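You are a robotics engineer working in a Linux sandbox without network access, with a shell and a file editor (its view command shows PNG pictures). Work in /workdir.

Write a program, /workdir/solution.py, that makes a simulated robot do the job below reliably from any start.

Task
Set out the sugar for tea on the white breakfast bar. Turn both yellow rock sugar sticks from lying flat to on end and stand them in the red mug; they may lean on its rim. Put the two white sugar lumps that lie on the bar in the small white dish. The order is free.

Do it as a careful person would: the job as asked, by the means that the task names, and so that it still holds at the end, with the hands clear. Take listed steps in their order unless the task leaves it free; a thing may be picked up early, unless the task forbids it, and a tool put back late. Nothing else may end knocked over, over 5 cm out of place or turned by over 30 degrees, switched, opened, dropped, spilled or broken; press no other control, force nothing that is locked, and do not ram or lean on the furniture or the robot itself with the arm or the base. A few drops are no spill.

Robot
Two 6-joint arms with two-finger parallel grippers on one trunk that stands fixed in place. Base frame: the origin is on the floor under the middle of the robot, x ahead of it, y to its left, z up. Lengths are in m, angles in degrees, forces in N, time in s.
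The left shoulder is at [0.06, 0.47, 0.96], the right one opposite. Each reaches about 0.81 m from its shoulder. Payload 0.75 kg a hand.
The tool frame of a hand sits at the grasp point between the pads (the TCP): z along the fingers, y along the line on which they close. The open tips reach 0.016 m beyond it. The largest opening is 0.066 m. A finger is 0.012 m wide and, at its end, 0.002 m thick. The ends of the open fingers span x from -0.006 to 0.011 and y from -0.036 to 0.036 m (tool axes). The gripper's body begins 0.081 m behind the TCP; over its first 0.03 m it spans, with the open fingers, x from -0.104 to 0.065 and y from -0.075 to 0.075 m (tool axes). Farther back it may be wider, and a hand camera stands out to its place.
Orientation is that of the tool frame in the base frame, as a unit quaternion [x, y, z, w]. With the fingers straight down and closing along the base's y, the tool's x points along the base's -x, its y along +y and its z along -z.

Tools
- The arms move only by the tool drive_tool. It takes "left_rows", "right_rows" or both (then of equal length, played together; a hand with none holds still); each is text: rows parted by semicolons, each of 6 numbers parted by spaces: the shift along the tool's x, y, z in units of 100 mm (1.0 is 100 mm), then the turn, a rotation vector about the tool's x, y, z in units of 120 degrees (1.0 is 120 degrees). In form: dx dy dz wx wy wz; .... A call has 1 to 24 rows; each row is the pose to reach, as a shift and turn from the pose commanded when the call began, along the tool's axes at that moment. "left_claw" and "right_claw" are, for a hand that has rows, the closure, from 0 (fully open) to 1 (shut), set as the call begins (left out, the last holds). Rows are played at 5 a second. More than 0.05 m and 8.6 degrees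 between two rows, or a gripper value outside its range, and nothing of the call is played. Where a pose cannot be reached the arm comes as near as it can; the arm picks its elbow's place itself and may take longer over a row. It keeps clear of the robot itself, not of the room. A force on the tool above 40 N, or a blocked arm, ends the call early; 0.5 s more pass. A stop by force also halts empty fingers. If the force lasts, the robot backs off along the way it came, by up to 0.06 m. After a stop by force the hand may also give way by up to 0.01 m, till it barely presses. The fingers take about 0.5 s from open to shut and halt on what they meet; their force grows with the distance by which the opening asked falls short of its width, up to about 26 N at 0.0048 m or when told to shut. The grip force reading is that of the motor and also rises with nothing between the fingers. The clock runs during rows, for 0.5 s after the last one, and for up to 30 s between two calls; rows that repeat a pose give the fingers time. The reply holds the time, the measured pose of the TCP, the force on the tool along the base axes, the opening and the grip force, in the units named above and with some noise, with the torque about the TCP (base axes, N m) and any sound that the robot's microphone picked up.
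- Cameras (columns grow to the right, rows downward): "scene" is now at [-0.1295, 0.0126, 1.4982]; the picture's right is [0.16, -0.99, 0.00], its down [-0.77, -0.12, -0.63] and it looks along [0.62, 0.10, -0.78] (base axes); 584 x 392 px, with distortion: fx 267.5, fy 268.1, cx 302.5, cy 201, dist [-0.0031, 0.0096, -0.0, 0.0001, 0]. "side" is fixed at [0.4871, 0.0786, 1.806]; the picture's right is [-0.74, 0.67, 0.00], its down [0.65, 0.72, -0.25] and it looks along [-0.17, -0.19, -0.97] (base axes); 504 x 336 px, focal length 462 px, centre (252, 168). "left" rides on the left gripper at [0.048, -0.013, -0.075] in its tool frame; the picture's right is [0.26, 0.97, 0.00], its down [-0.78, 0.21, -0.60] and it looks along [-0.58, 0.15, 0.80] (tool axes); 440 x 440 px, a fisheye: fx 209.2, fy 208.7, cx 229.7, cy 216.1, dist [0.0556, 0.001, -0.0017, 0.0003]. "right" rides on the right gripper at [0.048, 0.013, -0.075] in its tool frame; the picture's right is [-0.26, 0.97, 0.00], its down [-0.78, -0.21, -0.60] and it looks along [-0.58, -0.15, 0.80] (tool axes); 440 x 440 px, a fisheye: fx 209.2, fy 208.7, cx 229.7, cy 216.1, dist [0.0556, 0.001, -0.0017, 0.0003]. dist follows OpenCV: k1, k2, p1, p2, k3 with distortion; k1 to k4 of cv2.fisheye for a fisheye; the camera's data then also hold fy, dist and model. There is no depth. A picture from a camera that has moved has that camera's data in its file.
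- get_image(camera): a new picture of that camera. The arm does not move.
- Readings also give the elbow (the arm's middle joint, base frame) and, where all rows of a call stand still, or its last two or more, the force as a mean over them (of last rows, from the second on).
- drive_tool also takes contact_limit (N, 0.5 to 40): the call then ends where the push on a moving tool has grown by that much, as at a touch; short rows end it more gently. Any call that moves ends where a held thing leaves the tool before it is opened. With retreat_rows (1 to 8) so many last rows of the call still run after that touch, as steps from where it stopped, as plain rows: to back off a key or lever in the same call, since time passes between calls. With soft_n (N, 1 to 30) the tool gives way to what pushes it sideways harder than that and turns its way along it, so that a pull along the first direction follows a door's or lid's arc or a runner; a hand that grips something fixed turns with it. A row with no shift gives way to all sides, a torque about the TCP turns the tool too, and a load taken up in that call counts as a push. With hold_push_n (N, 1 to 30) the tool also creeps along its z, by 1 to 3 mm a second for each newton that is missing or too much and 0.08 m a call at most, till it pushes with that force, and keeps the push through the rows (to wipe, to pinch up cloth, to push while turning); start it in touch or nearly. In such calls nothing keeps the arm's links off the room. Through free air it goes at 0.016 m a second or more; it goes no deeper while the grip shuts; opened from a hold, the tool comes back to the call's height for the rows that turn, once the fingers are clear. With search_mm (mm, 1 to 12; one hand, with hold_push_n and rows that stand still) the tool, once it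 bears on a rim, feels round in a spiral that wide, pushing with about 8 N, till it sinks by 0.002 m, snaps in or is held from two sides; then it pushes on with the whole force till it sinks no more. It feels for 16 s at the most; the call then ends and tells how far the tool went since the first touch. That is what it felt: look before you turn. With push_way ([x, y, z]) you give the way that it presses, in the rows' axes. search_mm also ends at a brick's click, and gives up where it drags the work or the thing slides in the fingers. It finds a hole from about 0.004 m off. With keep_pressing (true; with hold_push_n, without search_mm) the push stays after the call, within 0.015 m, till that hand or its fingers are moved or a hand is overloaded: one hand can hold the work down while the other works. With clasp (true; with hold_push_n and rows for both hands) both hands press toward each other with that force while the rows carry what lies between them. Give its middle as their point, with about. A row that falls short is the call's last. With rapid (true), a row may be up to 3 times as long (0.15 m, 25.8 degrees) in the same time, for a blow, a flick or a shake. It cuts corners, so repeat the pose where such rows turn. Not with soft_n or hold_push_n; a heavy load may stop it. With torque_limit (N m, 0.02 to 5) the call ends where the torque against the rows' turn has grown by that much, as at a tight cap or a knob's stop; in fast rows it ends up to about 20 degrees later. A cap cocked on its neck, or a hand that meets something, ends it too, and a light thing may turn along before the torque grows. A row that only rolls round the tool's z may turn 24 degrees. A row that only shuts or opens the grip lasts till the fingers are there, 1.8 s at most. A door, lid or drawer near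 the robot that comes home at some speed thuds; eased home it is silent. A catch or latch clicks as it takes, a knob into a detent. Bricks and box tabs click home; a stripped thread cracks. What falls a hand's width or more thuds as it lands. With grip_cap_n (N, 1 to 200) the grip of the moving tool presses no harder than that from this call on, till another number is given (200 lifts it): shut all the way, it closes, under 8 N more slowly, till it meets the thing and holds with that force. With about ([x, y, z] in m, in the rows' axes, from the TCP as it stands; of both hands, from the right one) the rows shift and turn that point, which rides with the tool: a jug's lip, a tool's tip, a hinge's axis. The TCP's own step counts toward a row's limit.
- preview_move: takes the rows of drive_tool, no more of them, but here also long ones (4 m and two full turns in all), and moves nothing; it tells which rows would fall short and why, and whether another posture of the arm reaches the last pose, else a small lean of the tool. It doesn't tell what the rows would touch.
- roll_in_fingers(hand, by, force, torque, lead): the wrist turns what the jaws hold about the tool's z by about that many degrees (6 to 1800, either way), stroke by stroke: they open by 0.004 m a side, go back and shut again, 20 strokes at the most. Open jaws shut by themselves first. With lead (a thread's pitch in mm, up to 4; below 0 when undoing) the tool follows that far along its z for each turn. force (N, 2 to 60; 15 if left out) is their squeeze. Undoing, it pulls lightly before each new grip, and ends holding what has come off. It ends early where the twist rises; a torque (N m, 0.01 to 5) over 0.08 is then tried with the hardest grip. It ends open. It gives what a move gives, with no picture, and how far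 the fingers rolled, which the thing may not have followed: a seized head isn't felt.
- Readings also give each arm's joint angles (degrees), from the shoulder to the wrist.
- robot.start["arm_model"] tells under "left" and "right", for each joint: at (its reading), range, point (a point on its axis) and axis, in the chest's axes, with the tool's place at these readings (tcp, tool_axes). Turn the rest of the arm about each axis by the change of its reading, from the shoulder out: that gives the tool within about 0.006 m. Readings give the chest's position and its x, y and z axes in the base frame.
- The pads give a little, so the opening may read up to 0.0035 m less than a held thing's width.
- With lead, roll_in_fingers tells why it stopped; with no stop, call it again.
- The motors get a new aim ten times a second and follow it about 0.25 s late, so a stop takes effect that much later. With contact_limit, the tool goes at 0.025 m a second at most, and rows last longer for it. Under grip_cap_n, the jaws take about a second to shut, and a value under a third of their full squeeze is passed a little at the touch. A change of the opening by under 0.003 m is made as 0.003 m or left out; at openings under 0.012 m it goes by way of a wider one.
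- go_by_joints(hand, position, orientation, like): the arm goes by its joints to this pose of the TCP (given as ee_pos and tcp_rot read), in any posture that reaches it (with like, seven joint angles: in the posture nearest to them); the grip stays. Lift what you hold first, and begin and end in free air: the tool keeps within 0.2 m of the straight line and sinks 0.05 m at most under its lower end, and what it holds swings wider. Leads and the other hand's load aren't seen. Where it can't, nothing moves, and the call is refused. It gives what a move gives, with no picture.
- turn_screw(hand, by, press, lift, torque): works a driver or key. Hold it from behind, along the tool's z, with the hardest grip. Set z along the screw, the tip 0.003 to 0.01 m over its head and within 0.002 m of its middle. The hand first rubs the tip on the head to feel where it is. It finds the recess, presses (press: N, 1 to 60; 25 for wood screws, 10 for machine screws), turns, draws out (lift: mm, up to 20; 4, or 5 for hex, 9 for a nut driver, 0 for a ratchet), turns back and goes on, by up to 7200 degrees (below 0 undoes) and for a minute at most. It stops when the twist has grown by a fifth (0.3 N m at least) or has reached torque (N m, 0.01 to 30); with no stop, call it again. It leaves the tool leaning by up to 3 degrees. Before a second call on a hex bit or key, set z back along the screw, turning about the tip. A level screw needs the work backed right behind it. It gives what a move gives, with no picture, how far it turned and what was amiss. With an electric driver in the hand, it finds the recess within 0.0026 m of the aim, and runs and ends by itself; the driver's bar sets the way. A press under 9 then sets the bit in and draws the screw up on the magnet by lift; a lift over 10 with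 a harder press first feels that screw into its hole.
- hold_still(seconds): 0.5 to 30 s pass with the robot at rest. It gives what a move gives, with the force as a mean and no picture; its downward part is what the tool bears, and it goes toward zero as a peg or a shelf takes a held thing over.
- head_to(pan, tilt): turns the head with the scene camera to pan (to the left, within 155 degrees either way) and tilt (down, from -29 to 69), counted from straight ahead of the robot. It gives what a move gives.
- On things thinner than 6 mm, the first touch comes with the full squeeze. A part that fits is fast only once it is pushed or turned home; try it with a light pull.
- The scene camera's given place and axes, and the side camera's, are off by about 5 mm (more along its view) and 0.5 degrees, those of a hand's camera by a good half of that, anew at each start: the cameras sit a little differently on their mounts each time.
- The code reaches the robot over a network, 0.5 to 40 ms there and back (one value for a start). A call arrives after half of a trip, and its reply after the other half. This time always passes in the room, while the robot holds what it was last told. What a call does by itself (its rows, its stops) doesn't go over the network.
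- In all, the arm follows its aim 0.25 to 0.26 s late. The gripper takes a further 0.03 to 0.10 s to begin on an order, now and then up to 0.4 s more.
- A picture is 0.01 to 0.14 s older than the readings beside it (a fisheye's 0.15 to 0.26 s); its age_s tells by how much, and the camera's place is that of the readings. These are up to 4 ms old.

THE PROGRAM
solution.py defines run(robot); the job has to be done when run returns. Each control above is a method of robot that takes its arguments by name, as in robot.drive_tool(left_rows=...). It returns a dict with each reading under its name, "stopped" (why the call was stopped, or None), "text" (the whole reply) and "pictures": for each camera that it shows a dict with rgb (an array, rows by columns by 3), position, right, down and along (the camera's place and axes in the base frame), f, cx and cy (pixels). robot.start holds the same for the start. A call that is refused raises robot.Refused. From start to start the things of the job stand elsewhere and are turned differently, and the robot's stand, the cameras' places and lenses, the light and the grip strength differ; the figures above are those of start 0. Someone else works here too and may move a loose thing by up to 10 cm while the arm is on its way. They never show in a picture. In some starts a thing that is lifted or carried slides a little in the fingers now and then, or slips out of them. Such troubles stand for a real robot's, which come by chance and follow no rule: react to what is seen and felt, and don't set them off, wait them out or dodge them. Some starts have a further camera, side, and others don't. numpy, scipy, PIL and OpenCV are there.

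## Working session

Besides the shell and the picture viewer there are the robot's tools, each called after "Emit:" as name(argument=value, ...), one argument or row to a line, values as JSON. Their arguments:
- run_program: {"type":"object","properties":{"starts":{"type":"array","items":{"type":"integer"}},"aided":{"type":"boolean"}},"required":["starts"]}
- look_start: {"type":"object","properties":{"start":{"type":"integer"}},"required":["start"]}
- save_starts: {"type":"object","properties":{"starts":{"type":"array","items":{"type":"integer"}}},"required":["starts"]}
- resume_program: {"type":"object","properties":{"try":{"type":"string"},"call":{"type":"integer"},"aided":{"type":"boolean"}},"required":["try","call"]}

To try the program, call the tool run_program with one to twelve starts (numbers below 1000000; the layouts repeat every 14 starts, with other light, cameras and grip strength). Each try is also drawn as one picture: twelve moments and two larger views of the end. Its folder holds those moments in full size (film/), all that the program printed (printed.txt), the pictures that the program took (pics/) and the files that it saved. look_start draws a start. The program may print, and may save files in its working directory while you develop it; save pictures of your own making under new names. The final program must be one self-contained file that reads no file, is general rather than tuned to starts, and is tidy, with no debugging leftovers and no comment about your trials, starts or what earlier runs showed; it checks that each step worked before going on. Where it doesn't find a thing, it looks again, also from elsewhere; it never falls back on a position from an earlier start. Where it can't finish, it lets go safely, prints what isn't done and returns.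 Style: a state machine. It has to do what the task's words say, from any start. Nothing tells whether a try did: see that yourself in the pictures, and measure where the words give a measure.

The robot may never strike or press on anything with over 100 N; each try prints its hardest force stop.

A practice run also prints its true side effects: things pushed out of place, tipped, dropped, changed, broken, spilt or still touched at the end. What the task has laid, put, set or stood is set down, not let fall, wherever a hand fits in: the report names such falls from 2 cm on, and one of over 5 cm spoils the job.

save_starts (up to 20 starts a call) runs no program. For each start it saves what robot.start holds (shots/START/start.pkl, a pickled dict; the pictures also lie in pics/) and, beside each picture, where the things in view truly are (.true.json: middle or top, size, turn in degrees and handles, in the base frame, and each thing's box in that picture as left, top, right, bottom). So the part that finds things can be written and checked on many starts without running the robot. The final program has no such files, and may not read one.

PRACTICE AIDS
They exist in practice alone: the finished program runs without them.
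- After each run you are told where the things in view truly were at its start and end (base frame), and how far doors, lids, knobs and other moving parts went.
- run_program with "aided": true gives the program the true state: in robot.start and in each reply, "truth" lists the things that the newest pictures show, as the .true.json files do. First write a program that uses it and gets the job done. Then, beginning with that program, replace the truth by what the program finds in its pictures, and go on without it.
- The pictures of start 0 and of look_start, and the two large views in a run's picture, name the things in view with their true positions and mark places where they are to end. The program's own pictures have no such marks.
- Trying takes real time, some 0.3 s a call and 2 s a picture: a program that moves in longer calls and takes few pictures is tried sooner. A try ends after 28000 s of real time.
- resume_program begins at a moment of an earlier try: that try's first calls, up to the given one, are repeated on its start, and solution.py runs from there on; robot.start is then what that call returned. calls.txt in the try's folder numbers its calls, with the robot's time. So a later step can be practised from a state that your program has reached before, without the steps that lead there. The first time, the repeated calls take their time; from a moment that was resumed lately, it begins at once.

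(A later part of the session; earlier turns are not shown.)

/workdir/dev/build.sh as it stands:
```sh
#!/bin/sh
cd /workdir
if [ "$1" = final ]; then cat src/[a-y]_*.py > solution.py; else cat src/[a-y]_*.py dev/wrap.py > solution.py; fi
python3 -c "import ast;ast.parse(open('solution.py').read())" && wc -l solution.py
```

```bash
cd /workdir; cp solution.py old/solution_020.py; dev/build.sh; cat src/a_geometry.py src/d_arm.py; cat dev/wrap.py
```

```text
2122 solution.py
"""Set out the sugar: two rock sugar sticks on end in the mug, two lumps in the dish.

The head camera maps the bar. Every hand-camera picture refines that map together with the
arm's own joint errors, so grasps and set-downs are planned in true, not read, coordinates.
A state machine (class Job) moves one piece at a time and checks each step.
"""
import copy
import itertools
from contextlib import suppress
from dataclasses import dataclass, replace
from functools import partial

import cv2
import numpy as np
from scipy.optimize import least_squares
from scipy.spatial.transform import Rotation

DEG = np.pi / 180
UP = np.array([0.0, 0.0, 1.0])

# Sizes of the things (m); heights count from the bar's top.
MUG_INNER, MUG_OUTER, MUG_HEIGHT, MUG_FLOOR = 0.0325, 0.036, 0.085, 0.006
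LINING_HEIGHT, LINING_RADIUS = 0.083, 0.0335  # where the mug's white inside is seen to meet its red rim
MUG_HANDLE = np.array([[0.050, 0.072], [0.062, 0.067], [0.068, 0.055], [0.068, 0.040],
                       [0.063, 0.027], [0.050, 0.020]])
DISH_RIM, DISH_FLAT, DISH_HEIGHT, DISH_FLOOR = 0.046, 0.026, 0.031, 0.004
LUMP_SIDE, LUMP_HEIGHT = 0.018, 0.015
STICK_LENGTH, SUGAR_LENGTH, SUGAR_SIDE, WOOD_RADIUS = 0.138, 0.061, 0.016, 0.002
HANDLE_END = STICK_LENGTH - SUGAR_LENGTH / 2

# The gripper, in tool axes.
MAX_OPENING = 0.066
TIP_X, TIP_Z = (-0.002, 0.009), 0.016
FINGERTIPS = np.array([0.0035, 0, TIP_Z])


# ---------------------------------------------------------------- geometry

def norm(v):
    return np.sqrt(np.einsum("...i,...i", v, v))


def unit(angle):
    return np.stack([np.cos(angle), np.sin(angle)], -1)


def bearing(v):
    return np.arctan2(v[..., 1], v[..., 0])


def wrap(angle, period=2 * np.pi):
    return (angle + period / 2) % period - period / 2


def at_height(xy, z):
    xy = np.asarray(xy, float)[..., :2]
    return np.concatenate([xy, np.zeros_like(xy[..., :1]) + np.asarray(z)[..., None]], -1)


def grid(*axes):
    """All combinations of the given values, one flat array for each axis."""
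    return [a.ravel() for a in np.meshgrid(*axes, indexing="ij")]


def rot(axis, angle):
    angle = np.asarray(angle, float)
    m = np.zeros(angle.shape + (3, 3))
    i, j = (axis + 1) % 3, (axis + 2) % 3
    m[..., axis, axis] = 1
    m[..., i, i] = m[..., j, j] = np.cos(angle)
    m[..., j, i] = np.sin(angle)
    m[..., i, j] = -m[..., j, i]
    return m


def apply(axes, v):
    return (axes @ np.asarray(v, float)[..., None])[..., 0]


def carried(pos, axes, points):
    """Points given in a frame's own axes, for one pose of that frame or for many."""
    return pos[..., None, :] + points @ np.swapaxes(axes, -1, -2)


def tool_axes(heading, tilt, side=0.0):
    """Fingers down, camera facing `heading`; then tipped forward by `tilt` and aside by `side`."""
    return rot(2, heading) @ rot(0, side) @ rot(1, np.pi - np.asarray(tilt))


def segment_distance(points, a, b):
    along = b - a
    t = np.clip((points - a) @ along / max(along @ along, 1e-12), 0, 1)
    return norm(points - a - t[..., None] * along)


def box_corners(x, y, z):
    return np.stack(grid(x, y, z), -1)


def circle(centre, radius, count=16):
    return centre + at_height(radius * unit(np.arange(count) * 2 * np.pi / count), 0.0)


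def stick_body(points):
    """Sugar and handle as two convex sets of points, from a stick's sugar end, neck and handle end."""
    end, neck, tip = points
    ball = np.r_[np.eye(3), -np.eye(3), box_corners(*[[-0.6, 0.6]] * 3)]
    inset = (neck - end) * 0.05
    return [np.r_[end + inset + 0.011 * ball, neck - inset + 0.011 * ball],
            np.r_[neck + 0.003 * ball, tip + 0.003 * ball]]


class Chain:
    """Kinematics of one arm; all methods take one posture or an array of them."""

    def __init__(self, model, chest):
        keep = [0, 1, 3, 4, 5, 6]
        point, axis = np.array(model["point"]), np.array(model["axis"])
        self.limits = np.array(model["range"])[keep] * DEG
        self.sign = np.sign(axis[0, 2])
        self.shoulder, self.seat = point[1] + np.array(chest), np.eye(3)
        upper = point[3] - point[1]
        self.upper, self.fore = norm(upper), norm(point[5] - point[3])
        self.hand = norm(np.array(model["tcp"]) - point[5])
        outward = np.cross(axis[1], UP)
        self.crook = np.arctan2(upper @ outward, upper[2]) - model["at"][1] * DEG

    def reseated(self, shift, tilt):
        """The same arm with its base shifted, and tilted about x and y."""
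        other = copy.copy(self)
        other.shoulder, other.seat = self.shoulder + shift, rot(0, tilt[0]) @ rot(1, tilt[1])
        return other

    def frames(self, q):
        """Elbow, wrist, TCP and tool axes."""
        q = np.moveaxis(np.asarray(q), -1, 0)
        base = self.seat @ rot(2, self.sign * q[0])
        elbow = self.shoulder + (base @ rot(1, q[1] + self.crook))[..., 2] * self.upper
        fore = base @ rot(1, q[1] + q[2])
        wrist = elbow + fore[..., 2] * self.fore
        axes = fore @ rot(2, self.sign * q[3]) @ rot(1, q[4]) @ rot(2, self.sign * q[5])
        return elbow, wrist, wrist + axes[..., 2] * self.hand, axes

    def pose(self, q):
        return self.frames(q)[2:]

    def joints(self, pos, axes, near=None):
        """The elbow-up posture for a pose (NaN beyond reach); `near` picks the wrist's branch."""
        wrist = (pos - axes[..., 2] * self.hand - self.shoulder) @ self.seat
        cosine = (norm(wrist) ** 2 - self.upper ** 2 - self.fore ** 2) / (2 * self.upper * self.fore)
        bend = np.where(np.abs(cosine) <= 1, np.arccos(np.clip(cosine, -1, 1)), np.nan)
        lean = (np.arctan2(norm(wrist[..., :2]), wrist[..., 2])
                - np.arctan2(self.fore * np.sin(bend), self.upper + self.fore * np.cos(bend)))
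        m = np.swapaxes(self.seat @ rot(2, bearing(wrist)) @ rot(1, lean + bend), -1, -2) @ axes
        q = np.stack([self.sign * bearing(wrist), lean - self.crook, bend + self.crook,
                      self.sign * np.arctan2(m[..., 1, 2], m[..., 0, 2]),
                      np.arccos(np.clip(m[..., 2, 2], -1, 1)),
                      self.sign * np.arctan2(m[..., 2, 1], -m[..., 2, 0])], -1)
        if near is None:
            return q
        twin = q * [1, 1, 1, 1, -1, 1] + [0, 0, 0, np.pi, 0, np.pi]
        q, twin = near + wrap(q - near), near + wrap(twin - near)
        return np.where((norm(twin - near) < norm(q - near))[..., None], twin, q)

    def lever(self, q):
        """Level distance from the shoulder to the hand's weight, in the plane of the arm (m)."""
        _, wrist, pos, _ = self.frames(q)
        return ((wrist + pos) / 2 - self.shoulder)[:2] @ unit(self.sign * q[0])

# ---------------------------------------------------------------- the arms

BRISK, EASY, SLOW = (0.03, 6 * DEG), (0.018, 5 * DEG), (0.006, 2 * DEG)  # shift and turn of one row
ROW_LIMIT = 0.045, 8 * DEG
ELBOW_PACE = np.array([[38, 48, 65], [1.3, 3.5, 9]]) * DEG  # near full stretch, haste reads as force
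STRETCHED = 58 * DEG
FRICTION = np.array([0.12, 0.95, 0.35, 0.15, 0.18, 0.15]) * DEG  # how far each joint trails its command
# At the shoulder: the offset at a middling lever arm, and the growth of offset and friction per metre of it.
MID_LEVER, SHOULDER_OFFSET, SHOULDER_SAG, SHOULDER_FRICTION = 0.45, 0.55 * DEG, 4.0 * DEG, 1.3 * DEG


class Halted(Exception):
    """A move or the check after it has failed."""


def turn_between(a, b):
    return Rotation.from_matrix(b @ np.swapaxes(a, -1, -2)).as_rotvec()


def between(start, end, count):
    """Poses evenly spaced along a straight line, both ends included."""
    share = np.linspace(0, 1, count)[:, None]
    turns = Rotation.from_rotvec(turn_between(start[1], end[1]) * share).as_matrix()
    return start[0] + (end[0] - start[0]) * share, turns @ start[1]


def in_rows(start, poses):
    """The same poses, with more in between wherever a step is too long for one row."""
    for pose in poses:
        size = max(norm(pose[0] - start[0]) / ROW_LIMIT[0], norm(turn_between(start[1], pose[1])) / ROW_LIMIT[1])
        yield from list(zip(*between(start, pose, 2 + int(size))))[1:]
        start = pose


class Arm:
    """Moves one arm. Postures and poses passed in and out are true ones, as the map reckons them."""

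    def __init__(self, robot, world, hand):
        self.robot, self.world, self.hand, self.model = robot, world, hand, world.models[hand]
        self.take(robot.start)
        self.command = self.read_pose
        self.way, self.trim = np.zeros(6), np.zeros(6)
        self.mount = View(robot.start["pictures"][hand], tool=self.read_pose).mount

    def take(self, reply):
        def reading(name):
            return np.array(reply[f"{self.hand}_{name}"], float)

        self.read_pose = reading("ee_pos"), Rotation.from_quat(reading("tcp_rot")).as_matrix()
        coarse = np.delete(reading("joint angles"), 2) * DEG
        fine = self.model.joints(*self.read_pose, coarse)
        self.read = fine if np.abs(fine - coarse).max() < 3 * DEG else coarse
        self.opening = float(reading("grip_width"))

    @property
    def chain(self):
        return self.world.chain(self.hand)

    @property
    def posture(self):
        return self.read + self.world.offsets(self.hand)

    @property
    def pose(self):
        return self.chain.pose(self.posture)

    def picture(self):
        picture = self.robot.get_image(camera=self.hand)["pictures"][self.hand]
        return View(picture, self.hand, self.read, self.read_pose, self.opening)

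    def play(self, poses, **options):
        """Send commanded poses as rows. After a stop the command is set anew and Halted raised."""
        poses = list(in_rows(self.command, poses))
        for first in range(0, len(poses), 24):
            (pos, axes), part = self.command, poses[first:first + 24]
            rows = [np.r_[(p - pos) @ axes * 10, turn_between(axes, a) @ axes / (120 * DEG)] for p, a in part]
            text = ";".join(" ".join(f"{value:.5f}" for value in row) for row in rows)
            reply = self.robot.drive_tool(**{f"{self.hand}_rows": text}, **options)
            self.take(reply)
            self.command = part[-1]
            astray = (norm(self.read_pose[0] - self.command[0]) > 0.06
                      or norm(turn_between(self.read_pose[1], self.command[1])) > 8 * DEG)
            if reply["stopped"] or astray:
                self.resume()
                raise Halted(reply["stopped"] or "the arm fell short")

    def resume(self):
        self.command = pos, axes = self.read_pose
        self.way[:] = 0
        self.take(self.robot.go_by_joints(hand=self.hand, position=pos.tolist(), like=np.insert(
            self.read / DEG, 2, 0).tolist(), orientation=Rotation.from_matrix(axes).as_quat().tolist()))

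    def aim(self, posture):
        """The command that brings the joints to rest at this posture, given the way they last moved."""
        command = posture - self.world.offsets(self.hand) + self.trim + FRICTION * self.way
        lever = self.model.lever(posture) - MID_LEVER
        command[1] += lever * (SHOULDER_FRICTION * self.way[1] - SHOULDER_SAG) - SHOULDER_OFFSET
        return self.model.pose(command)

    def claw(self, opening):
        return {} if opening is None else {f"{self.hand}_claw": float(np.clip(1 - opening / MAX_OPENING, 0, 1))}

    def follow(self, path, pace, opening=None, rest=2):
        """Run through a dense path of postures, easing in and out, and come to rest."""
        (pos, axes), turns = self.chain.pose(path), np.abs(np.diff(path, axis=0))
        steps = np.max([norm(np.diff(pos, axis=0)) / pace[0], norm(turn_between(axes[:-1], axes[1:])) / pace[1],
                        turns.max(1) / (1.5 * pace[1]), turns[:, 2] / np.interp(path[1:, 2], *ELBOW_PACE)], 0)
        length = np.r_[0, np.cumsum(steps + 1e-9)]
        count = int(length[-1] + 2.3)
        speed = np.minimum(np.minimum(np.arange(count) + 1, count - np.arange(count)) * 0.35, 1)
        poses, last = [], path[0]
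        for station in np.cumsum(speed) / speed.sum() * length[-1]:
            posture = np.array([np.interp(station, length, column) for column in path.T])
            self.way = np.clip(self.way + (posture - last) / (0.25 * DEG), -1, 1)
            poses.append(self.aim(posture))
            last = posture
        self.play(poses + poses[-1:] * rest, **self.claw(opening))
        if rest:
            self.trim = np.clip(self.trim + 0.6 * (path[-1] - self.posture) * self.way ** 4, -DEG, DEG)

    def sweep(self, path, pace, opening=None, rest=2):
        """Follow a path through free air. From near full stretch the shoulder rises before the elbow
        bends, as the friction of both together would read as a blow."""
        bent = np.minimum(path[:, 2], STRETCHED).argmax()
        if path[bent, 2] > path[0, 2] + DEG and path[bent, 1] < path[0, 1]:
            raised = np.r_[path[0, 0], path[bent, 1] - 2 * DEG, path[0, 2:]]
            path = np.r_[np.linspace(path[0], raised, 8), np.linspace(raised, path[bent], 8), path[bent:]]
        self.follow(path, pace, opening, rest)

    def lift(self, height):
        """Raise the hand by the shoulder alone."""
        turn = height / max(self.chain.lever(self.posture), 0.25)
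        self.follow(np.linspace(self.posture, self.posture - [0, turn, 0, 0, 0, 0], 4), EASY)

    def glide(self, pos, axes, pace):
        """Move the tool along a straight line."""
        path = self.chain.joints(*between(self.pose, (pos, axes), 12), self.posture)
        if np.isnan(path).any():
            raise Halted("out of reach")
        self.follow(path, pace)

    def settle(self, pos, axes, within=0.0012):
        """Take out what is left of the error, sparing the shoulder, which sticks."""
        for _ in range(3):
            now = self.pose
            if norm(now[0] - pos) < within:
                break

            def error(q):
                there = self.chain.pose(q)
                return np.r_[(there[0] - pos) / 0.0005, turn_between(axes, there[1]) / DEG]

            r, slope = jacobian(error, self.posture)
            reluctance = np.diag(1 / (np.array([3, 0.25, 1, 2, 2, 3]) * DEG) ** 2)
            change = -np.linalg.solve(slope.T @ slope + reluctance, slope.T @ r)
            way = np.where(np.abs(change) > 0.2 * FRICTION, np.sign(change), self.way)
            command = self.model.joints(*self.command, self.read) + change + 0.7 * FRICTION * (way - self.way)
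            self.way = way
            self.play([self.model.pose(command)] * 2)

    def grip(self, opening, **options):
        self.play([self.command] * 5, **self.claw(opening), **options)


# ---- development only
import pickle as _pickle, time as _time, traceback as _tb, copy as _copy
np.set_printoptions(precision=1, suppress=True, linewidth=220)
import builtins as _b
_T=[]
def print(*a):
    _T.append(' '.join(map(str,a)))
    if str(a[0]).startswith(('Done','Not done','Traceback')) or ': ' in str(a[0])[:12]: _b.print(_T[-1][:1500 if str(a[0]).startswith('Trace') else 60])
class _Spy:
    def __init__(s, robot):
        s._r = robot; s.start = robot.start; s.Refused = robot.Refused; s.log = [('start', {}, dict(robot.start))]; s.n = 0; s.t = 0; s.state = None
    def __getattr__(s, name):
        f = getattr(s._r, name)
        def call(**k):
            s.n += 1
            r = f(**k); s.log.append((name, k, r)); s.t = r.get('time', s.t)
            if r.get('stopped'): print('   !! call', s.n, name, 'STOPPED', r['stopped'], '|', '')
            if 'short' in r.get('text', ''): print('   !! call', s.n, [l for l in r['text'].split('\n') if 'short' in l])
            return r
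        return call
def _trace(cls, name, before=None, after=None):
    f = getattr(cls, name)
    def g(self, *a, **k):
        t0 = _time.process_time(); c = before(self, *a, **k) if before else None
        r = f(self, *a, **k)
        if after: after(self, r, c, _time.process_time() - t0, *a, **k)
        return r
    g.__name__ = name; setattr(cls, name, g)
def _enter(name):
    def f(job):
        SPY.state = name; SPY.job = job
        if name not in ('survey', 'choose', 'carry', 'grasp', 'set_down', 'begin'): print('[%d t=%.0f] %s' % (SPY.n, SPY.t, name), job.planner.arm.hand if job.planner else '', job.world.things.index(job.piece) if job.piece else '')
    return f
for _n in 'begin survey search choose inspect grasp carry set_down confirm review recover let_down'.split():
    if hasattr(Job, _n): _trace(Job, _n, _enter(_n))
def _obs(W, r, c, dt, v, *a):
    if v.hand or r[1]: print(' %d %s %s' % (SPY.n, SPY.state[:4], (v.hand or 'head')[0]), ''.join(t.kind[0] if t in r[0] else '?' if t.place == 'bar' and W.in_view(v, t) else '-' if t.place == 'bar' else t.place[0].upper() for t in W.things),
          '%.1f' % (norm(v.pos - c) * 1000), [(t.kind, (W.xy(t) * 1000).round().astype(int).tolist()) for t in r[1]] or '')
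_trace(World, 'observe', lambda W, v, *a: v.pos.copy(), _obs)
_trace(Hold, 'refit', lambda h, *a: (h.pos, h.axes), lambda h, r, c, dt, *a: norm(h.pos - c[0]) > 1e-6 and print('   refit', (h.pos - c[0]) * 1000, '%.0f' % (turn_between(c[1], h.axes)[1] / DEG)))
_trace(World, 'contents', None, lambda W, r, c, dt, v, t: print('   holds', [(np.ravel(x[::2, :2] if x.ndim > 1 else x[:2]) * 1000).round().astype(int).tolist() for x in r]))
LAG = []
_trace(Arm, 'glide', None, lambda a, r, c, dt, pos, axes, pace: LAG.append((a.pose[0] - pos) * 1000))
def _tv(job, v, c, dt, head=False):
    SPY.log.append(('note', dict(n=SPY.n, state=SPY.state, hand=job.planner.arm.hand if job.planner else None, pose=job.planner and job.arm.pose, cam=(v.pos, v.axes), x=job.world.x.copy(),
        things=[(t.place, t.rest) for t in job.world.things], piece=job.piece and job.world.things.index(job.piece), hold=job.hold and (job.hold.pos, job.hold.axes, job.hold.width)), None))
_trace(Job, 'take_view', None, _tv)
def _desc(job, r, c, dt, st, *a):
    print(' %d down c%.1f %s tilt %.0f left %s lag %s side %.0f' % (SPY.n, st.cost, '' if st.final else 'RELAY', np.arccos(-st.axes[2, 2]) / DEG, (job.arm.pose[0] - st.pos) * 1000, np.array(LAG)[:, 2].round().astype(int), norm(np.array(LAG)[:, :2]).max()))
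    job.take_view()
_trace(Job, 'descend', lambda *a: LAG.clear(), _desc)
_trace(Job, 'plan_grasp', None, lambda job, r, c, dt, piece, pl: len(pl) > 1 and print(' plan', job.world.things.index(piece), r and (r[0].arm.hand, round(float(r[1].cost), 1), r[1].final), '%.1fs' % dt))
_run = run
def run(robot):
    global SPY
    SPY = _Spy(robot)
    try: _run(SPY)
    except Exception: print(_tb.format_exc())
    finally:
        _pickle.dump(SPY.log, open('log.pkl', 'wb')); W = SPY.job.world
        print('t', SPY.t); open('trace.txt','w').write('\n'.join(_T)+'\n')
```

```bash
cd /workdir; cat src/b_vision.py
```

```text
# ---------------------------------------------------------------- pictures

RED = 0.2  # the redness from which on a pixel may be the mug's


def sample(image, uv, how=cv2.INTER_LINEAR):
    """Values of an image at pixel positions of any shape; zero outside."""
    uv = np.asarray(uv, np.float32)
    flat = uv.reshape(-1, uv.shape[-2] if uv.ndim > 2 else 1, 2)
    values = cv2.remap(image, flat[..., 0], flat[..., 1], how)
    return values.reshape(uv.shape[:-1] + image.shape[2:])


def disc(size):
    return cv2.getStructuringElement(cv2.MORPH_ELLIPSE, (size, size))


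def redness(rgb):
    return np.maximum(rgb[..., 0] - 2 * rgb[..., 1] + rgb[..., 1:].min(-1), 0) / (rgb[..., 0] + 0.1)


def yellowness(rgb):
    return (rgb[..., :2].min(-1) - rgb[..., 2]) / (rgb[..., 0] + 0.1)


def woodiness(rgb):
    return (rgb[..., 0] - rgb[..., 2]) / (rgb[..., 0] + 0.1) - 0.5 * np.log(rgb.mean(-1))


class View:
    """A picture, with colours relative to the white of the bar, and its camera."""

    def __init__(self, picture, hand=None, posture=None, tool=None, opening=None):
        self.raw, self.hand, self.posture, self.opening = picture["rgb"], hand, posture, opening
        self.pos = np.array(picture["position"], float)
        u, _, vt = np.linalg.svd(np.array([picture[k] for k in ("right", "down", "along")], float).T)
        self.axes = u @ vt
        self.mount = ((self.pos - tool[0]) @ tool[1], tool[1].T @ self.axes) if tool else (self.pos, self.axes)
        self.held = np.zeros(self.raw.shape[:2], bool)
        self.focal = np.array([picture["f"], picture.get("fy", picture["f"])])
        self.centre = np.array([picture["cx"], picture["cy"]])
        self.fisheye = picture.get("model") == "fisheye"
        self.dist = np.array(picture.get("dist", np.zeros(5)), float)
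        pixels = self.raw.reshape(-1, 3)
        paleness = pixels.min(1)
        white = np.median(pixels[paleness >= np.percentile(paleness, 92)], 0)
        self.rgb = (np.maximum(self.raw, 1) / white).astype(np.float32)
        robot = (cv2.blur(self.rgb, (3, 3)).max(2) < 0.27).astype(np.uint8)
        self.clear = 1 - cv2.dilate(robot, disc(5)).astype(np.float32)
        soft = cv2.GaussianBlur(self.rgb, (0, 0), 1.0)
        rough = cv2.morphologyEx(soft.mean(2), cv2.MORPH_GRADIENT, disc(3))
        self.plain = ((np.ptp(soft, axis=2) < 0.11) & (soft.mean(2) > 0.7) & (rough < 0.05)).astype(np.float32)

    def pixels(self, local):
        x, y, z = np.moveaxis(local, -1, 0)
        k = self.dist
        if self.fisheye:
            r = np.maximum(np.hypot(x, y), 1e-9)
            angle = np.arctan2(r, z)
            gain = angle * np.polyval(np.r_[k[3::-1], 1], angle * angle) / r
            x, y = x * gain, y * gain
        else:
            x, y = x / np.maximum(z, 1e-3), y / np.maximum(z, 1e-3)
            rr = np.minimum(x * x + y * y, 4)
            gain = np.polyval([k[4], k[1], k[0], 1], rr)
            x, y = (x * gain + 2 * k[2] * x * y + k[3] * (rr + 2 * x * x),
                    y * gain + 2 * k[3] * x * y + k[2] * (rr + 2 * y * y))
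        return np.stack([x, y], -1) * self.focal + self.centre

    def project(self, points):
        return self.pixels((np.asarray(points) - self.pos) @ self.axes)

    def local_rays(self, uv):
        guess = wanted = (uv - self.centre) / self.focal
        for _ in range(7):
            r = np.maximum(norm(guess), 1e-9)[..., None]
            if self.fisheye:
                ray = np.concatenate([guess / r * np.sin(r), np.cos(r)], -1)
            else:
                ray = at_height(guess, 1.0)
            guess = guess + wanted - (self.pixels(ray) - self.centre) / self.focal
        return ray

    def on_plane(self, local_rays, z):
        rays = local_rays @ self.axes.T
        return self.pos + rays * (z - self.pos[2]) / rays[..., 2:]

    def grain(self, point):
        """Size of a pixel on a level plane at this point (m)."""
        uv = self.project(point + 0.001 * np.array([[0, 0, 0], [1, 0, 0], [0, 1, 0]]))
        return 0.001 / np.sqrt(abs(np.linalg.det(uv[1:] - uv[0])) + 1e-9)

    def slant(self, point):
        """Tangent of the angle between the vertical and the line of sight."""
        return norm(point[:2] - self.pos[:2]) / max(self.pos[2] - point[2], 1e-3)

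    def resolves(self, kind, point):
        """Whether a thing of this kind at this point is in the picture, near and steep enough to measure."""
        uv = self.project(point)
        inside = (uv > 0).all() and (uv < self.raw.shape[1::-1]).all() and (point - self.pos) @ self.axes[:, 2] > 0
        return inside and self.slant(point) < 1.7 and self.grain(point) < (0.0065 if self.hand is None else 0.0025)

    def silhouette(self, points, grow=0):
        """Mask of the convex body with these corners, grown by some pixels."""
        mask = np.zeros(self.clear.shape, np.uint8)
        uv = np.clip(self.project(points), -4000, 4000)
        cv2.fillConvexPoly(mask, cv2.convexHull(np.round(uv * 8).astype(np.int32)), 1, shift=3)
        return (cv2.dilate(mask, disc(2 * grow + 1)) if grow else mask) > 0


class Top:
    """A square of a level plane, redrawn from a picture as if seen from straight above."""

    def __init__(self, view, centre, half, step, z, hidden=None):
        self.view, self.step, self.z = view, step, z
        count = int(round(half / step))
        self.origin = np.array(centre[:2], float) - count * step
        ticks = np.arange(2 * count + 1) * step
        self.xy = self.origin + np.stack(np.meshgrid(ticks, ticks), -1)
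        self.uv = view.project(at_height(self.xy, z))
        self.ok = sample(view.clear if hidden is None else view.clear * ~hidden, self.uv) > 0.99
        self.rgb = np.maximum(sample(view.rgb, self.uv, cv2.INTER_CUBIC), 0.004)
        self.grey, self.plain = np.log(self.rgb.mean(2)), sample(view.plain, self.uv)
        self.red, self.grain = (redness(self.rgb) > RED) & self.ok, view.grain(at_height(centre, z))

    def at(self, image, xy):
        return sample(image.astype(np.float32), (xy - self.origin) / self.step)

    def rays(self, xy):
        return (at_height(xy, self.z) - self.view.pos) @ self.view.axes

    def around(self, image, inner, outer):
        """For each place, the mean of the image in a ring about it."""
        ticks = np.arange(-round(outer / self.step), round(outer / self.step) + 1) * self.step
        radius = np.hypot(*np.meshgrid(ticks, ticks))
        ring = ((radius >= inner) & (radius < outer)).astype(np.float32)
        return cv2.filter2D(image.astype(np.float32), -1, ring / ring.sum())

    def smooth(self, image, sigma):
        return cv2.GaussianBlur(image.astype(np.float32), (0, 0), sigma / self.step)

    def contrast(self, image, inner, outer, soft):
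        """For each place, how much brighter its inner offsets are than its outer ones (-1 to 1)."""
        pad, size = int(np.abs([inner, outer]).max() / self.step) + 2, len(image)
        padded = np.pad(np.where(self.ok, image / soft, np.nan), pad, constant_values=np.nan)

        def shifted(offset):
            i, j = np.round(offset / self.step).astype(int) + pad
            return padded[j:j + size, i:i + size]

        total, seen = np.zeros(image.shape, np.float32), np.zeros(image.shape, np.float32)
        for a, b in zip(inner, outer):
            step = np.tanh(shifted(a) - shifted(b))
            valid = step == step
            total += np.where(valid, step, 0)
            seen += valid
        return total / np.maximum(seen, 0.6 * len(inner))

    def peaks(self, score, floor, gap, most):
        """The best places of a score map, at least `gap` apart, as (score, row, column)."""
        score, found = score.astype(np.float32), []
        while len(found) < most and score.max() > floor:
            j, i = np.unravel_index(score.argmax(), score.shape)
            found.append((float(score[j, i]), j, i))
            cv2.circle(score, (int(i), int(j)), int(gap / self.step), -9, -1)
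        return found

    def edges(self, image, points, normals, reach, floor):
        """Where the image falls most steeply along each normal, and whether that edge is real."""
        pitch = self.step / 2
        ticks = np.arange(-reach, reach + 1e-9, pitch)
        xy = points[:, None] + normals[:, None] * ticks[:, None]
        values, ok = self.at(image, xy), self.at(self.ok, xy) > 0.99
        w = int(np.clip(round(0.7 * self.grain / pitch), 1, len(ticks) // 4))
        fall = np.where(ok[:, :-2 * w] & ok[:, 2 * w:], values[:, :-2 * w] - values[:, 2 * w:], 0)
        k = np.clip(fall.argmax(1), 1, fall.shape[1] - 2)
        a, b, c = (fall[np.arange(len(k)), k + d] for d in (-1, 0, 1))
        offset = ticks[k + w] + pitch * np.clip((a - c) / np.minimum(2 * (a - 2 * b + c), -1e-9), -1, 1)
        return points + normals * offset[:, None], (b > floor) & (b >= a) & (b >= c) & (a > 0) & (c > 0)


@dataclass
class Sighting:
    """One thing found in one picture. Rays are in the camera's own axes."""
    kind: str
    score: float
    xy: np.ndarray
    grain: float
    centre: np.ndarray
    outline: np.ndarray
    yaw: float = 0.0
    end: np.ndarray = None
    sure: bool = True


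def fit_ring(top, image, centre, radius, floor):
    """Middle, radius and edge points of a nearly round outline."""
    angles = np.arange(48) * np.pi / 24
    x = np.r_[centre, radius, 0, 0]

    def radii(x, angle):
        return x[2] + x[3] * np.cos(2 * angle) + x[4] * np.sin(2 * angle)

    def misfit(x, points):
        off = points - x[:2]
        return np.r_[(norm(off) - radii(x, bearing(off))) / (0.6 * top.grain),
                     x[3:] / 0.001, (x[2] - radius) / 0.003]

    for reach in (0.005, 0.003):
        guess = x[:2] + unit(angles) * radii(x, angles)[:, None]
        points, real = top.edges(image, guess, unit(angles), reach + top.grain, floor)
        points = points[real]
        if len(points) < 12:
            return None
        x = least_squares(misfit, x, loss="cauchy", x_scale=0.001, args=(points,)).x
    return x[:2], x[2], points[np.abs(misfit(x, points)[:-3]) < 2]


RINGS = {  # height, radius, radii compared in the search, contrast scale, least edge
    "mug": (LINING_HEIGHT, LINING_RADIUS, (0.027, 0.034), 0.2, 0.08),
    "dish": (DISH_HEIGHT, DISH_RIM, (0.0445, 0.05), 0.03, 0.008),
}


def find_ring(kind, view, centre, half, bar_z, hidden=None, scales=(1.0,)):
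    """The mug's or the dish's rim: a pale disc in a red ring, or one brighter than its surround."""
    height, radius, (inner, outer), soft, floor = RINGS[kind]

    def paleness(top):
        return -redness(top.rgb) if kind == "mug" else top.grey

    top = Top(view, centre, half + 0.055, 0.0015, bar_z + height, hidden)
    if kind == "mug":
        image, fitting = top.smooth(paleness(top), 0.001), top.around(top.red, 0, 0.022) < 0.2
    else:
        image = top.smooth(cv2.dilate(paleness(top), disc(3)), 0.0007)  # widens the rim's thin bright line
        fitting = ((top.around(top.red, 0, 0.05) < 0.08) & (top.around(np.ptp(top.rgb, axis=2) * top.ok, 0, 0.04) < 0.16)
                   & (top.around(top.plain, 0.055, 0.075) > 0.15) & (top.around(top.ok * top.grey, 0.03, 0.045) > -0.4))
    ways = unit(np.arange(36) * np.pi / 18)
    scores = np.array([top.contrast(image, ways * inner * s, ways * outer * s, soft) for s in scales])
    for score, j, i in top.peaks(scores.max(0) * fitting, 0.3 if kind == "mug" else 0.5, 0.03, 2):
        near = Top(view, top.xy[j, i], 0.07, 0.0007, top.z, hidden)
        fit = fit_ring(near, near.smooth(paleness(near), 0.4 * near.grain), top.xy[j, i],
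                       radius * scales[scores[:, j, i].argmax()], floor)
        if fit and len(fit[2]) >= 14:
            sure = score > (0.36 if kind == "mug" else 0.62) and len(fit[2]) >= 20
            return [Sighting(kind, score, fit[0], near.grain, near.rays(fit[0]), near.rays(fit[2]), sure=sure)]
    return []


def rectangle(yaw, half_x, half_y, along):
    """Points on the four sides of a rectangle and their outward normals."""
    normals = np.repeat(np.array([[1.0, 0], [0, 1], [-1, 0], [0, -1]]), len(along), 0)
    points = (normals + np.tile(along, 4)[:, None] * normals[:, ::-1] * [-1, 1]) * [half_x, half_y]
    turn = rot(2, yaw)[:2, :2].T
    return points @ turn, normals @ turn


def fit_lump(view, centre, yaw, z, score, hidden):
    top = Top(view, centre, 0.025, 0.0004, z, hidden)
    image, along = top.smooth(top.grey, 0.5 * top.grain), np.linspace(-0.7, 0.7, 7)
    x = np.r_[centre, yaw, LUMP_SIDE / 2, LUMP_SIDE / 2]

    def misfit(x, found, real):
        points, normals = rectangle(*x[2:], along)
        off = ((found - points - x[:2]) * normals).sum(1)[real]
        return np.r_[off / (0.5 * top.grain), (x[3:] - LUMP_SIDE / 2) / 0.001]

    for reach in (0.003, 0.002):
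        points, normals = rectangle(*x[2:], along)
        edge = top.edges(image, points + x[:2], normals, reach + top.grain, 0.008)
        x = least_squares(misfit, x, loss="cauchy", x_scale=[0.001, 0.001, 0.1, 0.001, 0.001], args=edge).x
    corners = x[:2] + rectangle(*x[2:], np.ones(1))[0]
    fitting = (np.abs(misfit(x, *edge)[:-2]) < 2).sum()
    return Sighting("lump", score, x[:2], top.grain, top.rays(x[:2]), top.rays(corners), x[2],
                    sure=score > 0.6 and fitting >= (17 if score > 0.9 else 20))


def squares(top, soft):
    """How much each place is like a lump's top face, brighter than its sides and shadow; and the yaw."""
    image, gap = top.smooth(top.grey, 0.0008), np.clip(0.9 * top.grain, 0.0025, 0.0035)
    yaws, scores = np.arange(6) * np.pi / 12, []
    for yaw in yaws:
        points, normals = rectangle(yaw, LUMP_SIDE / 2, LUMP_SIDE / 2, np.array([-0.55, 0, 0.55]))
        sides = np.array([top.contrast(image, p - n * gap, p + n * gap, soft)
                          for p, n in zip(points.reshape(4, 3, 2), normals.reshape(4, 3, 2))])
        scores.append((sides.mean(0) + sides.min(0)) / 2)
    white = (top.smooth(np.ptp(top.rgb, axis=2), 0.003) < 0.12) & (top.smooth(top.grey, 0.003) > -0.22)
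    return np.max(scores, 0) * white, yaws[np.argmax(scores, 0)]


def find_lumps(view, centre, half, bar_z, hidden=None):
    """Lumps that lie free on the bar."""
    top = Top(view, centre, half + 0.015, 0.00125, bar_z + LUMP_HEIGHT, hidden)
    scores, yaws = squares(top, 0.05)
    free = ((cv2.erode(top.ok.astype(np.uint8), disc(17)) > 0) & (top.around(top.plain, 0.017, 0.036) > 0.25)
            & (top.around(top.red, 0, 0.025) < 0.04))
    return [fit_lump(view, top.xy[j, i], yaws[j, i], top.z, score, hidden)
            for score, j, i in top.peaks(scores * free, 0.5, 0.014, 4)]


def find_dished(view, foot):
    """Lumps in the dish at `foot`: the middle of each, from that foot."""
    top = Top(view, foot, DISH_RIM, 0.00125, foot[2] + DISH_FLOOR + LUMP_HEIGHT)
    top.ok[:] = True  # shadows in the dish can be as dark as the robot
    scores = squares(top, 0.3)[0] * (norm(top.xy - foot[:2]) < DISH_RIM - 0.012)
    return [at_height(top.xy[j, i] - foot[:2], DISH_FLOOR + LUMP_HEIGHT / 2)
            for _, j, i in top.peaks(scores, 0.6, 0.014, 2)]


def ridge(top, wood, points, across):
    """How much more like wood the points are than what lies to either side (-1 to 1)."""
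    gap = across * max(0.004, 1.5 * top.grain)
    sides = np.maximum(top.at(wood, points + gap), top.at(wood, points - gap))
    return np.tanh((top.at(wood, points) - sides) / 0.07) * (top.at(top.ok, points) > 0.99)


def fit_stick(view, centre, axis, z, whole, hidden):
    """Find the handle of the sugar at `centre`; yaw points from the sugar to the handle."""
    top = Top(view, centre, HANDLE_END + 0.02, 0.0006, z, hidden)
    wood = top.smooth(woodiness(top.rgb), 0.0007)
    stations = np.arange(0.042, HANDLE_END - 0.004, 0.003)
    yaw, shift = grid(axis + np.r_[-10:10.1:0.7, 170:190.1:0.7] * DEG, np.arange(-3, 3.1) * 0.001)
    across = unit(yaw + np.pi / 2)[:, None]
    lines = centre + unit(yaw)[:, None] * stations[:, None] + across * shift[:, None, None]
    marks = ridge(top, wood, lines, across)
    scores = marks.mean(1) - 20 * np.abs(shift)
    best = scores.argmax()
    rival = scores[np.cos(yaw - yaw[best]) < 0].max()
    points, sideways = lines[best][marks[best] > 0.3], across[best, 0]
    ticks = np.linspace(-1, 1, 17) * max(0.004, 1.5 * top.grain)
    if len(points):
        weight = top.at(wood, points[:, None] + sideways * ticks[:, None])
        weight = np.maximum(weight - weight[:, [0, -1]].max(1, keepdims=True), 1e-6)
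        points = points + sideways * (weight @ ticks / weight.sum(1))[:, None]
    beyond = lines[best][-1] + unit(yaw[best]) * np.arange(-0.012, 0.02, 0.0005)[:, None]
    profile = ridge(top, wood, beyond, sideways)
    half_level = np.median(profile[:12]) / 2
    cut = np.cumsum(profile - half_level).argmax()
    crisp = (half_level > 0.25 and 8 < cut < len(profile) - 10 and profile[cut + 6:].max() < half_level
             and top.at(top.ok, beyond).min() > 0.99)
    return Sighting("stick", scores[best], centre, top.grain, top.rays(centre),
                    top.rays(points), yaw[best], top.rays(beyond[cut]) if crisp else None,
                    sure=whole and scores[best] - max(rival, 0) > 0.12)


def sugar_mask(rgb):
    return (yellowness(rgb) > 0.23) & (rgb[..., 0] > 0.35) & (rgb[..., 0] > rgb[..., 1])


def split_sugar(points):
    """The points of one yellow patch, parted in two where it holds two sticks."""
    def bar_of(points):
        angle = np.arange(36) * 5 * DEG
        along, across = points @ unit(angle).T, points @ unit(angle + np.pi / 2).T
        options = []
        for k, side, end in itertools.product(range(36), (1, -1), (1, -1)):
            strip = side * across[:, k] > (side * across[:, k]).max() - SUGAR_SIDE - 0.002
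            options.append(strip & (end * along[:, k] > (end * along[strip, k]).max() - SUGAR_LENGTH - 0.004))
        return max(options, key=np.sum)

    first = bar_of(points)
    rest = points[~first]
    return [points[first], rest[bar_of(rest)]] if len(rest) > 0.55 * first.sum() else [points]


def find_sticks(view, centre, half, bar_z, hidden=None):
    """Sticks that lie flat: a yellow bar with a thin handle in line with it."""
    top = Top(view, centre, half + 0.04, 0.001, bar_z + SUGAR_SIDE / 2, hidden)
    mask = (sugar_mask(top.smooth(top.rgb, 0.001)) & top.ok).astype(np.uint8)
    mask = cv2.morphologyEx(cv2.morphologyEx(mask, cv2.MORPH_CLOSE, disc(11)), cv2.MORPH_OPEN, disc(9))
    count, labels, stats, _ = cv2.connectedComponentsWithStats(mask)
    found = []
    for label in 1 + np.flatnonzero((stats[1:, 4] > 500) & (stats[1:, 4] < 4500)):
        patch = labels == label
        rim, around = (cv2.dilate(patch.astype(np.uint8), disc(d)).astype(bool) & ~patch for d in (5, 25))
        pale = (np.ptp(top.rgb[around], axis=1) < 0.2) & (top.grey[around] > -0.55)
        if pale.mean() < 0.35:
            continue
        for points in split_sugar(top.xy[patch]) if stats[label, 4] > 1700 else [top.xy[patch]]:
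            spread, ways = np.linalg.eigh(np.cov(points.T))
            width, length = np.sqrt(12 * spread)
            if 0.05 < length < 0.085 and width < 0.034:
                whole = top.ok[rim].mean() > 0.9
                found.append(fit_stick(view, points.mean(0), bearing(ways[:, 1]), top.z, whole, hidden))
    return found


def sugar_cover(view, bodies, others):
    """For each convex body, its yellow less its other pixels, as a share of the first body's pixels.

    Where one of the `others` lies, yellow tells nothing.
    """
    votes = np.clip((yellowness(view.rgb) - 0.15) / 0.06, -1, 1)
    enclosed = cv2.morphologyEx(votes, cv2.MORPH_CLOSE, disc(3 if view.hand is None else 41))
    votes = np.where(view.raw[..., 0] > 245, enclosed, votes) * view.clear  # a glint counts as what encloses it
    for other in others:
        votes[view.silhouette(other, 2) & (votes > 0)] = 0
    return np.array([votes[view.silhouette(body)].sum() for body in bodies]) / max(view.silhouette(bodies[0]).sum(), 9)


def standing_poses():
    """Sugar end (from the mug's foot) and axis for the ways in which a stick can stand in the mug."""
    ticks = np.arange(-8, 9) * 0.003
    x, y, way, lean = grid(ticks, ticks, np.arange(24) * 15 * DEG, np.arange(0, 36, 3.5) * DEG)
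    end = at_height(np.stack([x, y], -1), MUG_FLOOR)
    axis = at_height(unit(way) * np.sin(lean)[:, None], np.cos(lean))
    at_rim = end + axis * (MUG_HEIGHT - MUG_FLOOR) / axis[:, 2:]
    fits = (np.hypot(x, y) < MUG_INNER - 0.008) & (norm(at_rim[:, :2]) < MUG_INNER) & ((lean > 0) | (way == 0))
    return end[fits], axis[fits]


def find_standing(view, foot):
    """Sticks on end in the mug at `foot`: sugar end, neck and handle end of each, from that foot."""
    ends, axes = standing_poses()
    yellow = cv2.GaussianBlur(yellowness(view.rgb), (0, 0), 0.8) * view.clear
    sugar = np.clip((yellow - 0.12) / 0.15, 0, 1)

    def along(*stations):
        return foot + ends[:, None] + axes[:, None] * np.r_[stations][:, None]

    crown = along(SUGAR_LENGTH) + at_height(unit(np.arange(6) * np.pi / 3) * 0.006, 0.0)
    at_rim = view.on_plane((crown - view.pos) @ view.axes, foot[2] + MUG_HEIGHT)
    shows, crown = norm((at_rim - foot)[..., :2]) < MUG_INNER - 0.001, view.project(crown)
    line = along(np.linspace(0.075, STICK_LENGTH - 0.003, 12), STICK_LENGTH + np.array([0.005, 0.01]))
    aside = np.cross(axes, line[:, 0] - view.pos)[:, None]
    length = np.minimum(norm(aside) / norm(line[:, :1] - view.pos) / 0.3, 1)  # seen end on, a handle proves little
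    line, left, right = (view.project(line + gap * aside / norm(aside)[..., None]) for gap in (0, -0.004, 0.004))
    wood = length * np.tanh((sample(yellow, line) - (sample(yellow, left) + sample(yellow, right)) / 2) / 0.05)
    found, free, unknown = [], ~view.held, np.float32(0.6)
    while len(found) < 2:
        capped = np.where(shows, sample(np.where(free, sugar, unknown), crown), unknown).mean(1).clip(max=0.8)
        marks = wood * sample(free.astype(np.float32), line)
        handle, beyond = marks[:, :-2].mean(1), marks[:, -2:].clip(min=0).mean(1)
        best = (handle + 0.7 * capped - 0.3 * beyond - 0.3 * norm(axes[:, :2])).argmax()
        if handle[best] < 0.55 or capped[best] < 0.35:
            break
        found.append(ends[best] + np.outer([0, SUGAR_LENGTH, STICK_LENGTH], axes[best]))
        free = free & ~np.any([view.silhouette(part, 2) for part in stick_body(foot + found[-1])], 0)
    return found


def best_span(values):
    """The run of values with the largest sum."""
    sums = np.r_[0, np.cumsum(values)]
    end = (sums - np.minimum.accumulate(sums)).argmax()
    return slice(sums[:end + 1].argmin(), end)


def find_bar(view, centre, half, bar_z):
    """Corners of the rectangle that holds most plain white and least else, or None."""
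    step, options = 0.004, []
    ticks = np.arange(-half, half + step / 2, step)
    for turn in rot(2, np.arange(-30, 30) * DEG)[:, :2, :2]:
        xy = centre + np.stack(np.meshgrid(ticks, ticks, indexing="ij"), -1) @ turn.T
        votes = 2 * sample(view.plain, view.project(at_height(xy, bar_z)))[:-1, :-1] - 1
        rows = np.abs(ticks[:-1]) < 0.2
        for _ in range(2):
            columns = best_span(votes[rows].sum(0))
            rows = best_span(votes[:, columns].sum(1))
        corners = xy[[rows.start, rows.stop, rows.stop, rows.start], [columns.start] * 2 + [columns.stop] * 2]
        options.append((votes[rows, columns].sum() * step ** 2, corners))
    area, corners = max(options, key=lambda option: option[0])
    return corners if area > 0.04 else None


def fingertip_edges(opening):
    """Points along the three edges that outline each fingertip for the hand's own camera."""
    y = opening / 2 + 0.0006
    corners = np.array([[0.0124, y + 0.0112, -0.004], [TIP_X[1], y - 0.0003, TIP_Z],
                        [-0.0017, y, TIP_Z], [-0.0052, y, -0.004]])
    t = np.linspace(0.15, 0.85, 7)[:, None]
    edges = corners[:-1, None] * (1 - t) + corners[1:, None] * t
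    return np.array([edges, edges * [1, -1, 1]])


def locate_camera(view, mount_pos, mount_axes, opening):
    """The hand camera's true place on the gripper, from where the fingertips show; or None."""
    edges = fingertip_edges(opening)

    def seen_from(pos):
        return view.pixels((edges - pos[..., None, None, None, :]) @ mount_axes)

    uv = seen_from(mount_pos)
    normals = (uv[:, :, -1:] - uv[:, :, :1])[..., ::-1] * [1, -1]
    outward = np.sign((normals * (uv - uv.mean((1, 2), keepdims=True))).sum(-1))
    normals = normals * (outward / norm(normals))[..., None]
    grey = view.rgb.mean(2)
    options = mount_pos + box_corners(*[np.arange(-10, 10.1, 1.25) * 0.001] * 3)
    uv, light = seen_from(options).reshape(len(options), -1, 2), np.log(grey + 0.1)
    gap = 2.5 * normals.reshape(-1, 2)
    pos = options[np.tanh(sample(light, uv + gap) - sample(light, uv - gap)).sum(1).argmax()]
    ticks = np.arange(-4, 4.01, 0.25)

    def misfit(pos, found, real):
        return np.r_[((found - seen_from(pos)) * normals).sum(-1)[real] / 0.35, (pos - mount_pos) / 0.005]

    for _ in range(2):
        uv = seen_from(pos)
        profile = sample(grey, uv[..., None, :] + normals[..., None, :] * ticks[:, None])
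        rise = profile[..., 6:] - profile[..., :-6]
        weight = np.maximum(rise - rise.max(-1, keepdims=True) / 2, 1e-9)
        edge = uv + normals * (weight @ ticks[3:-3] / weight.sum(-1))[..., None], rise.max(-1) > 0.25
        pos = least_squares(misfit, pos, loss="cauchy", x_scale=0.001, args=edge).x
    return pos if (np.abs(misfit(pos, *edge)[:-3]) < 3).sum() >= 35 else None
```

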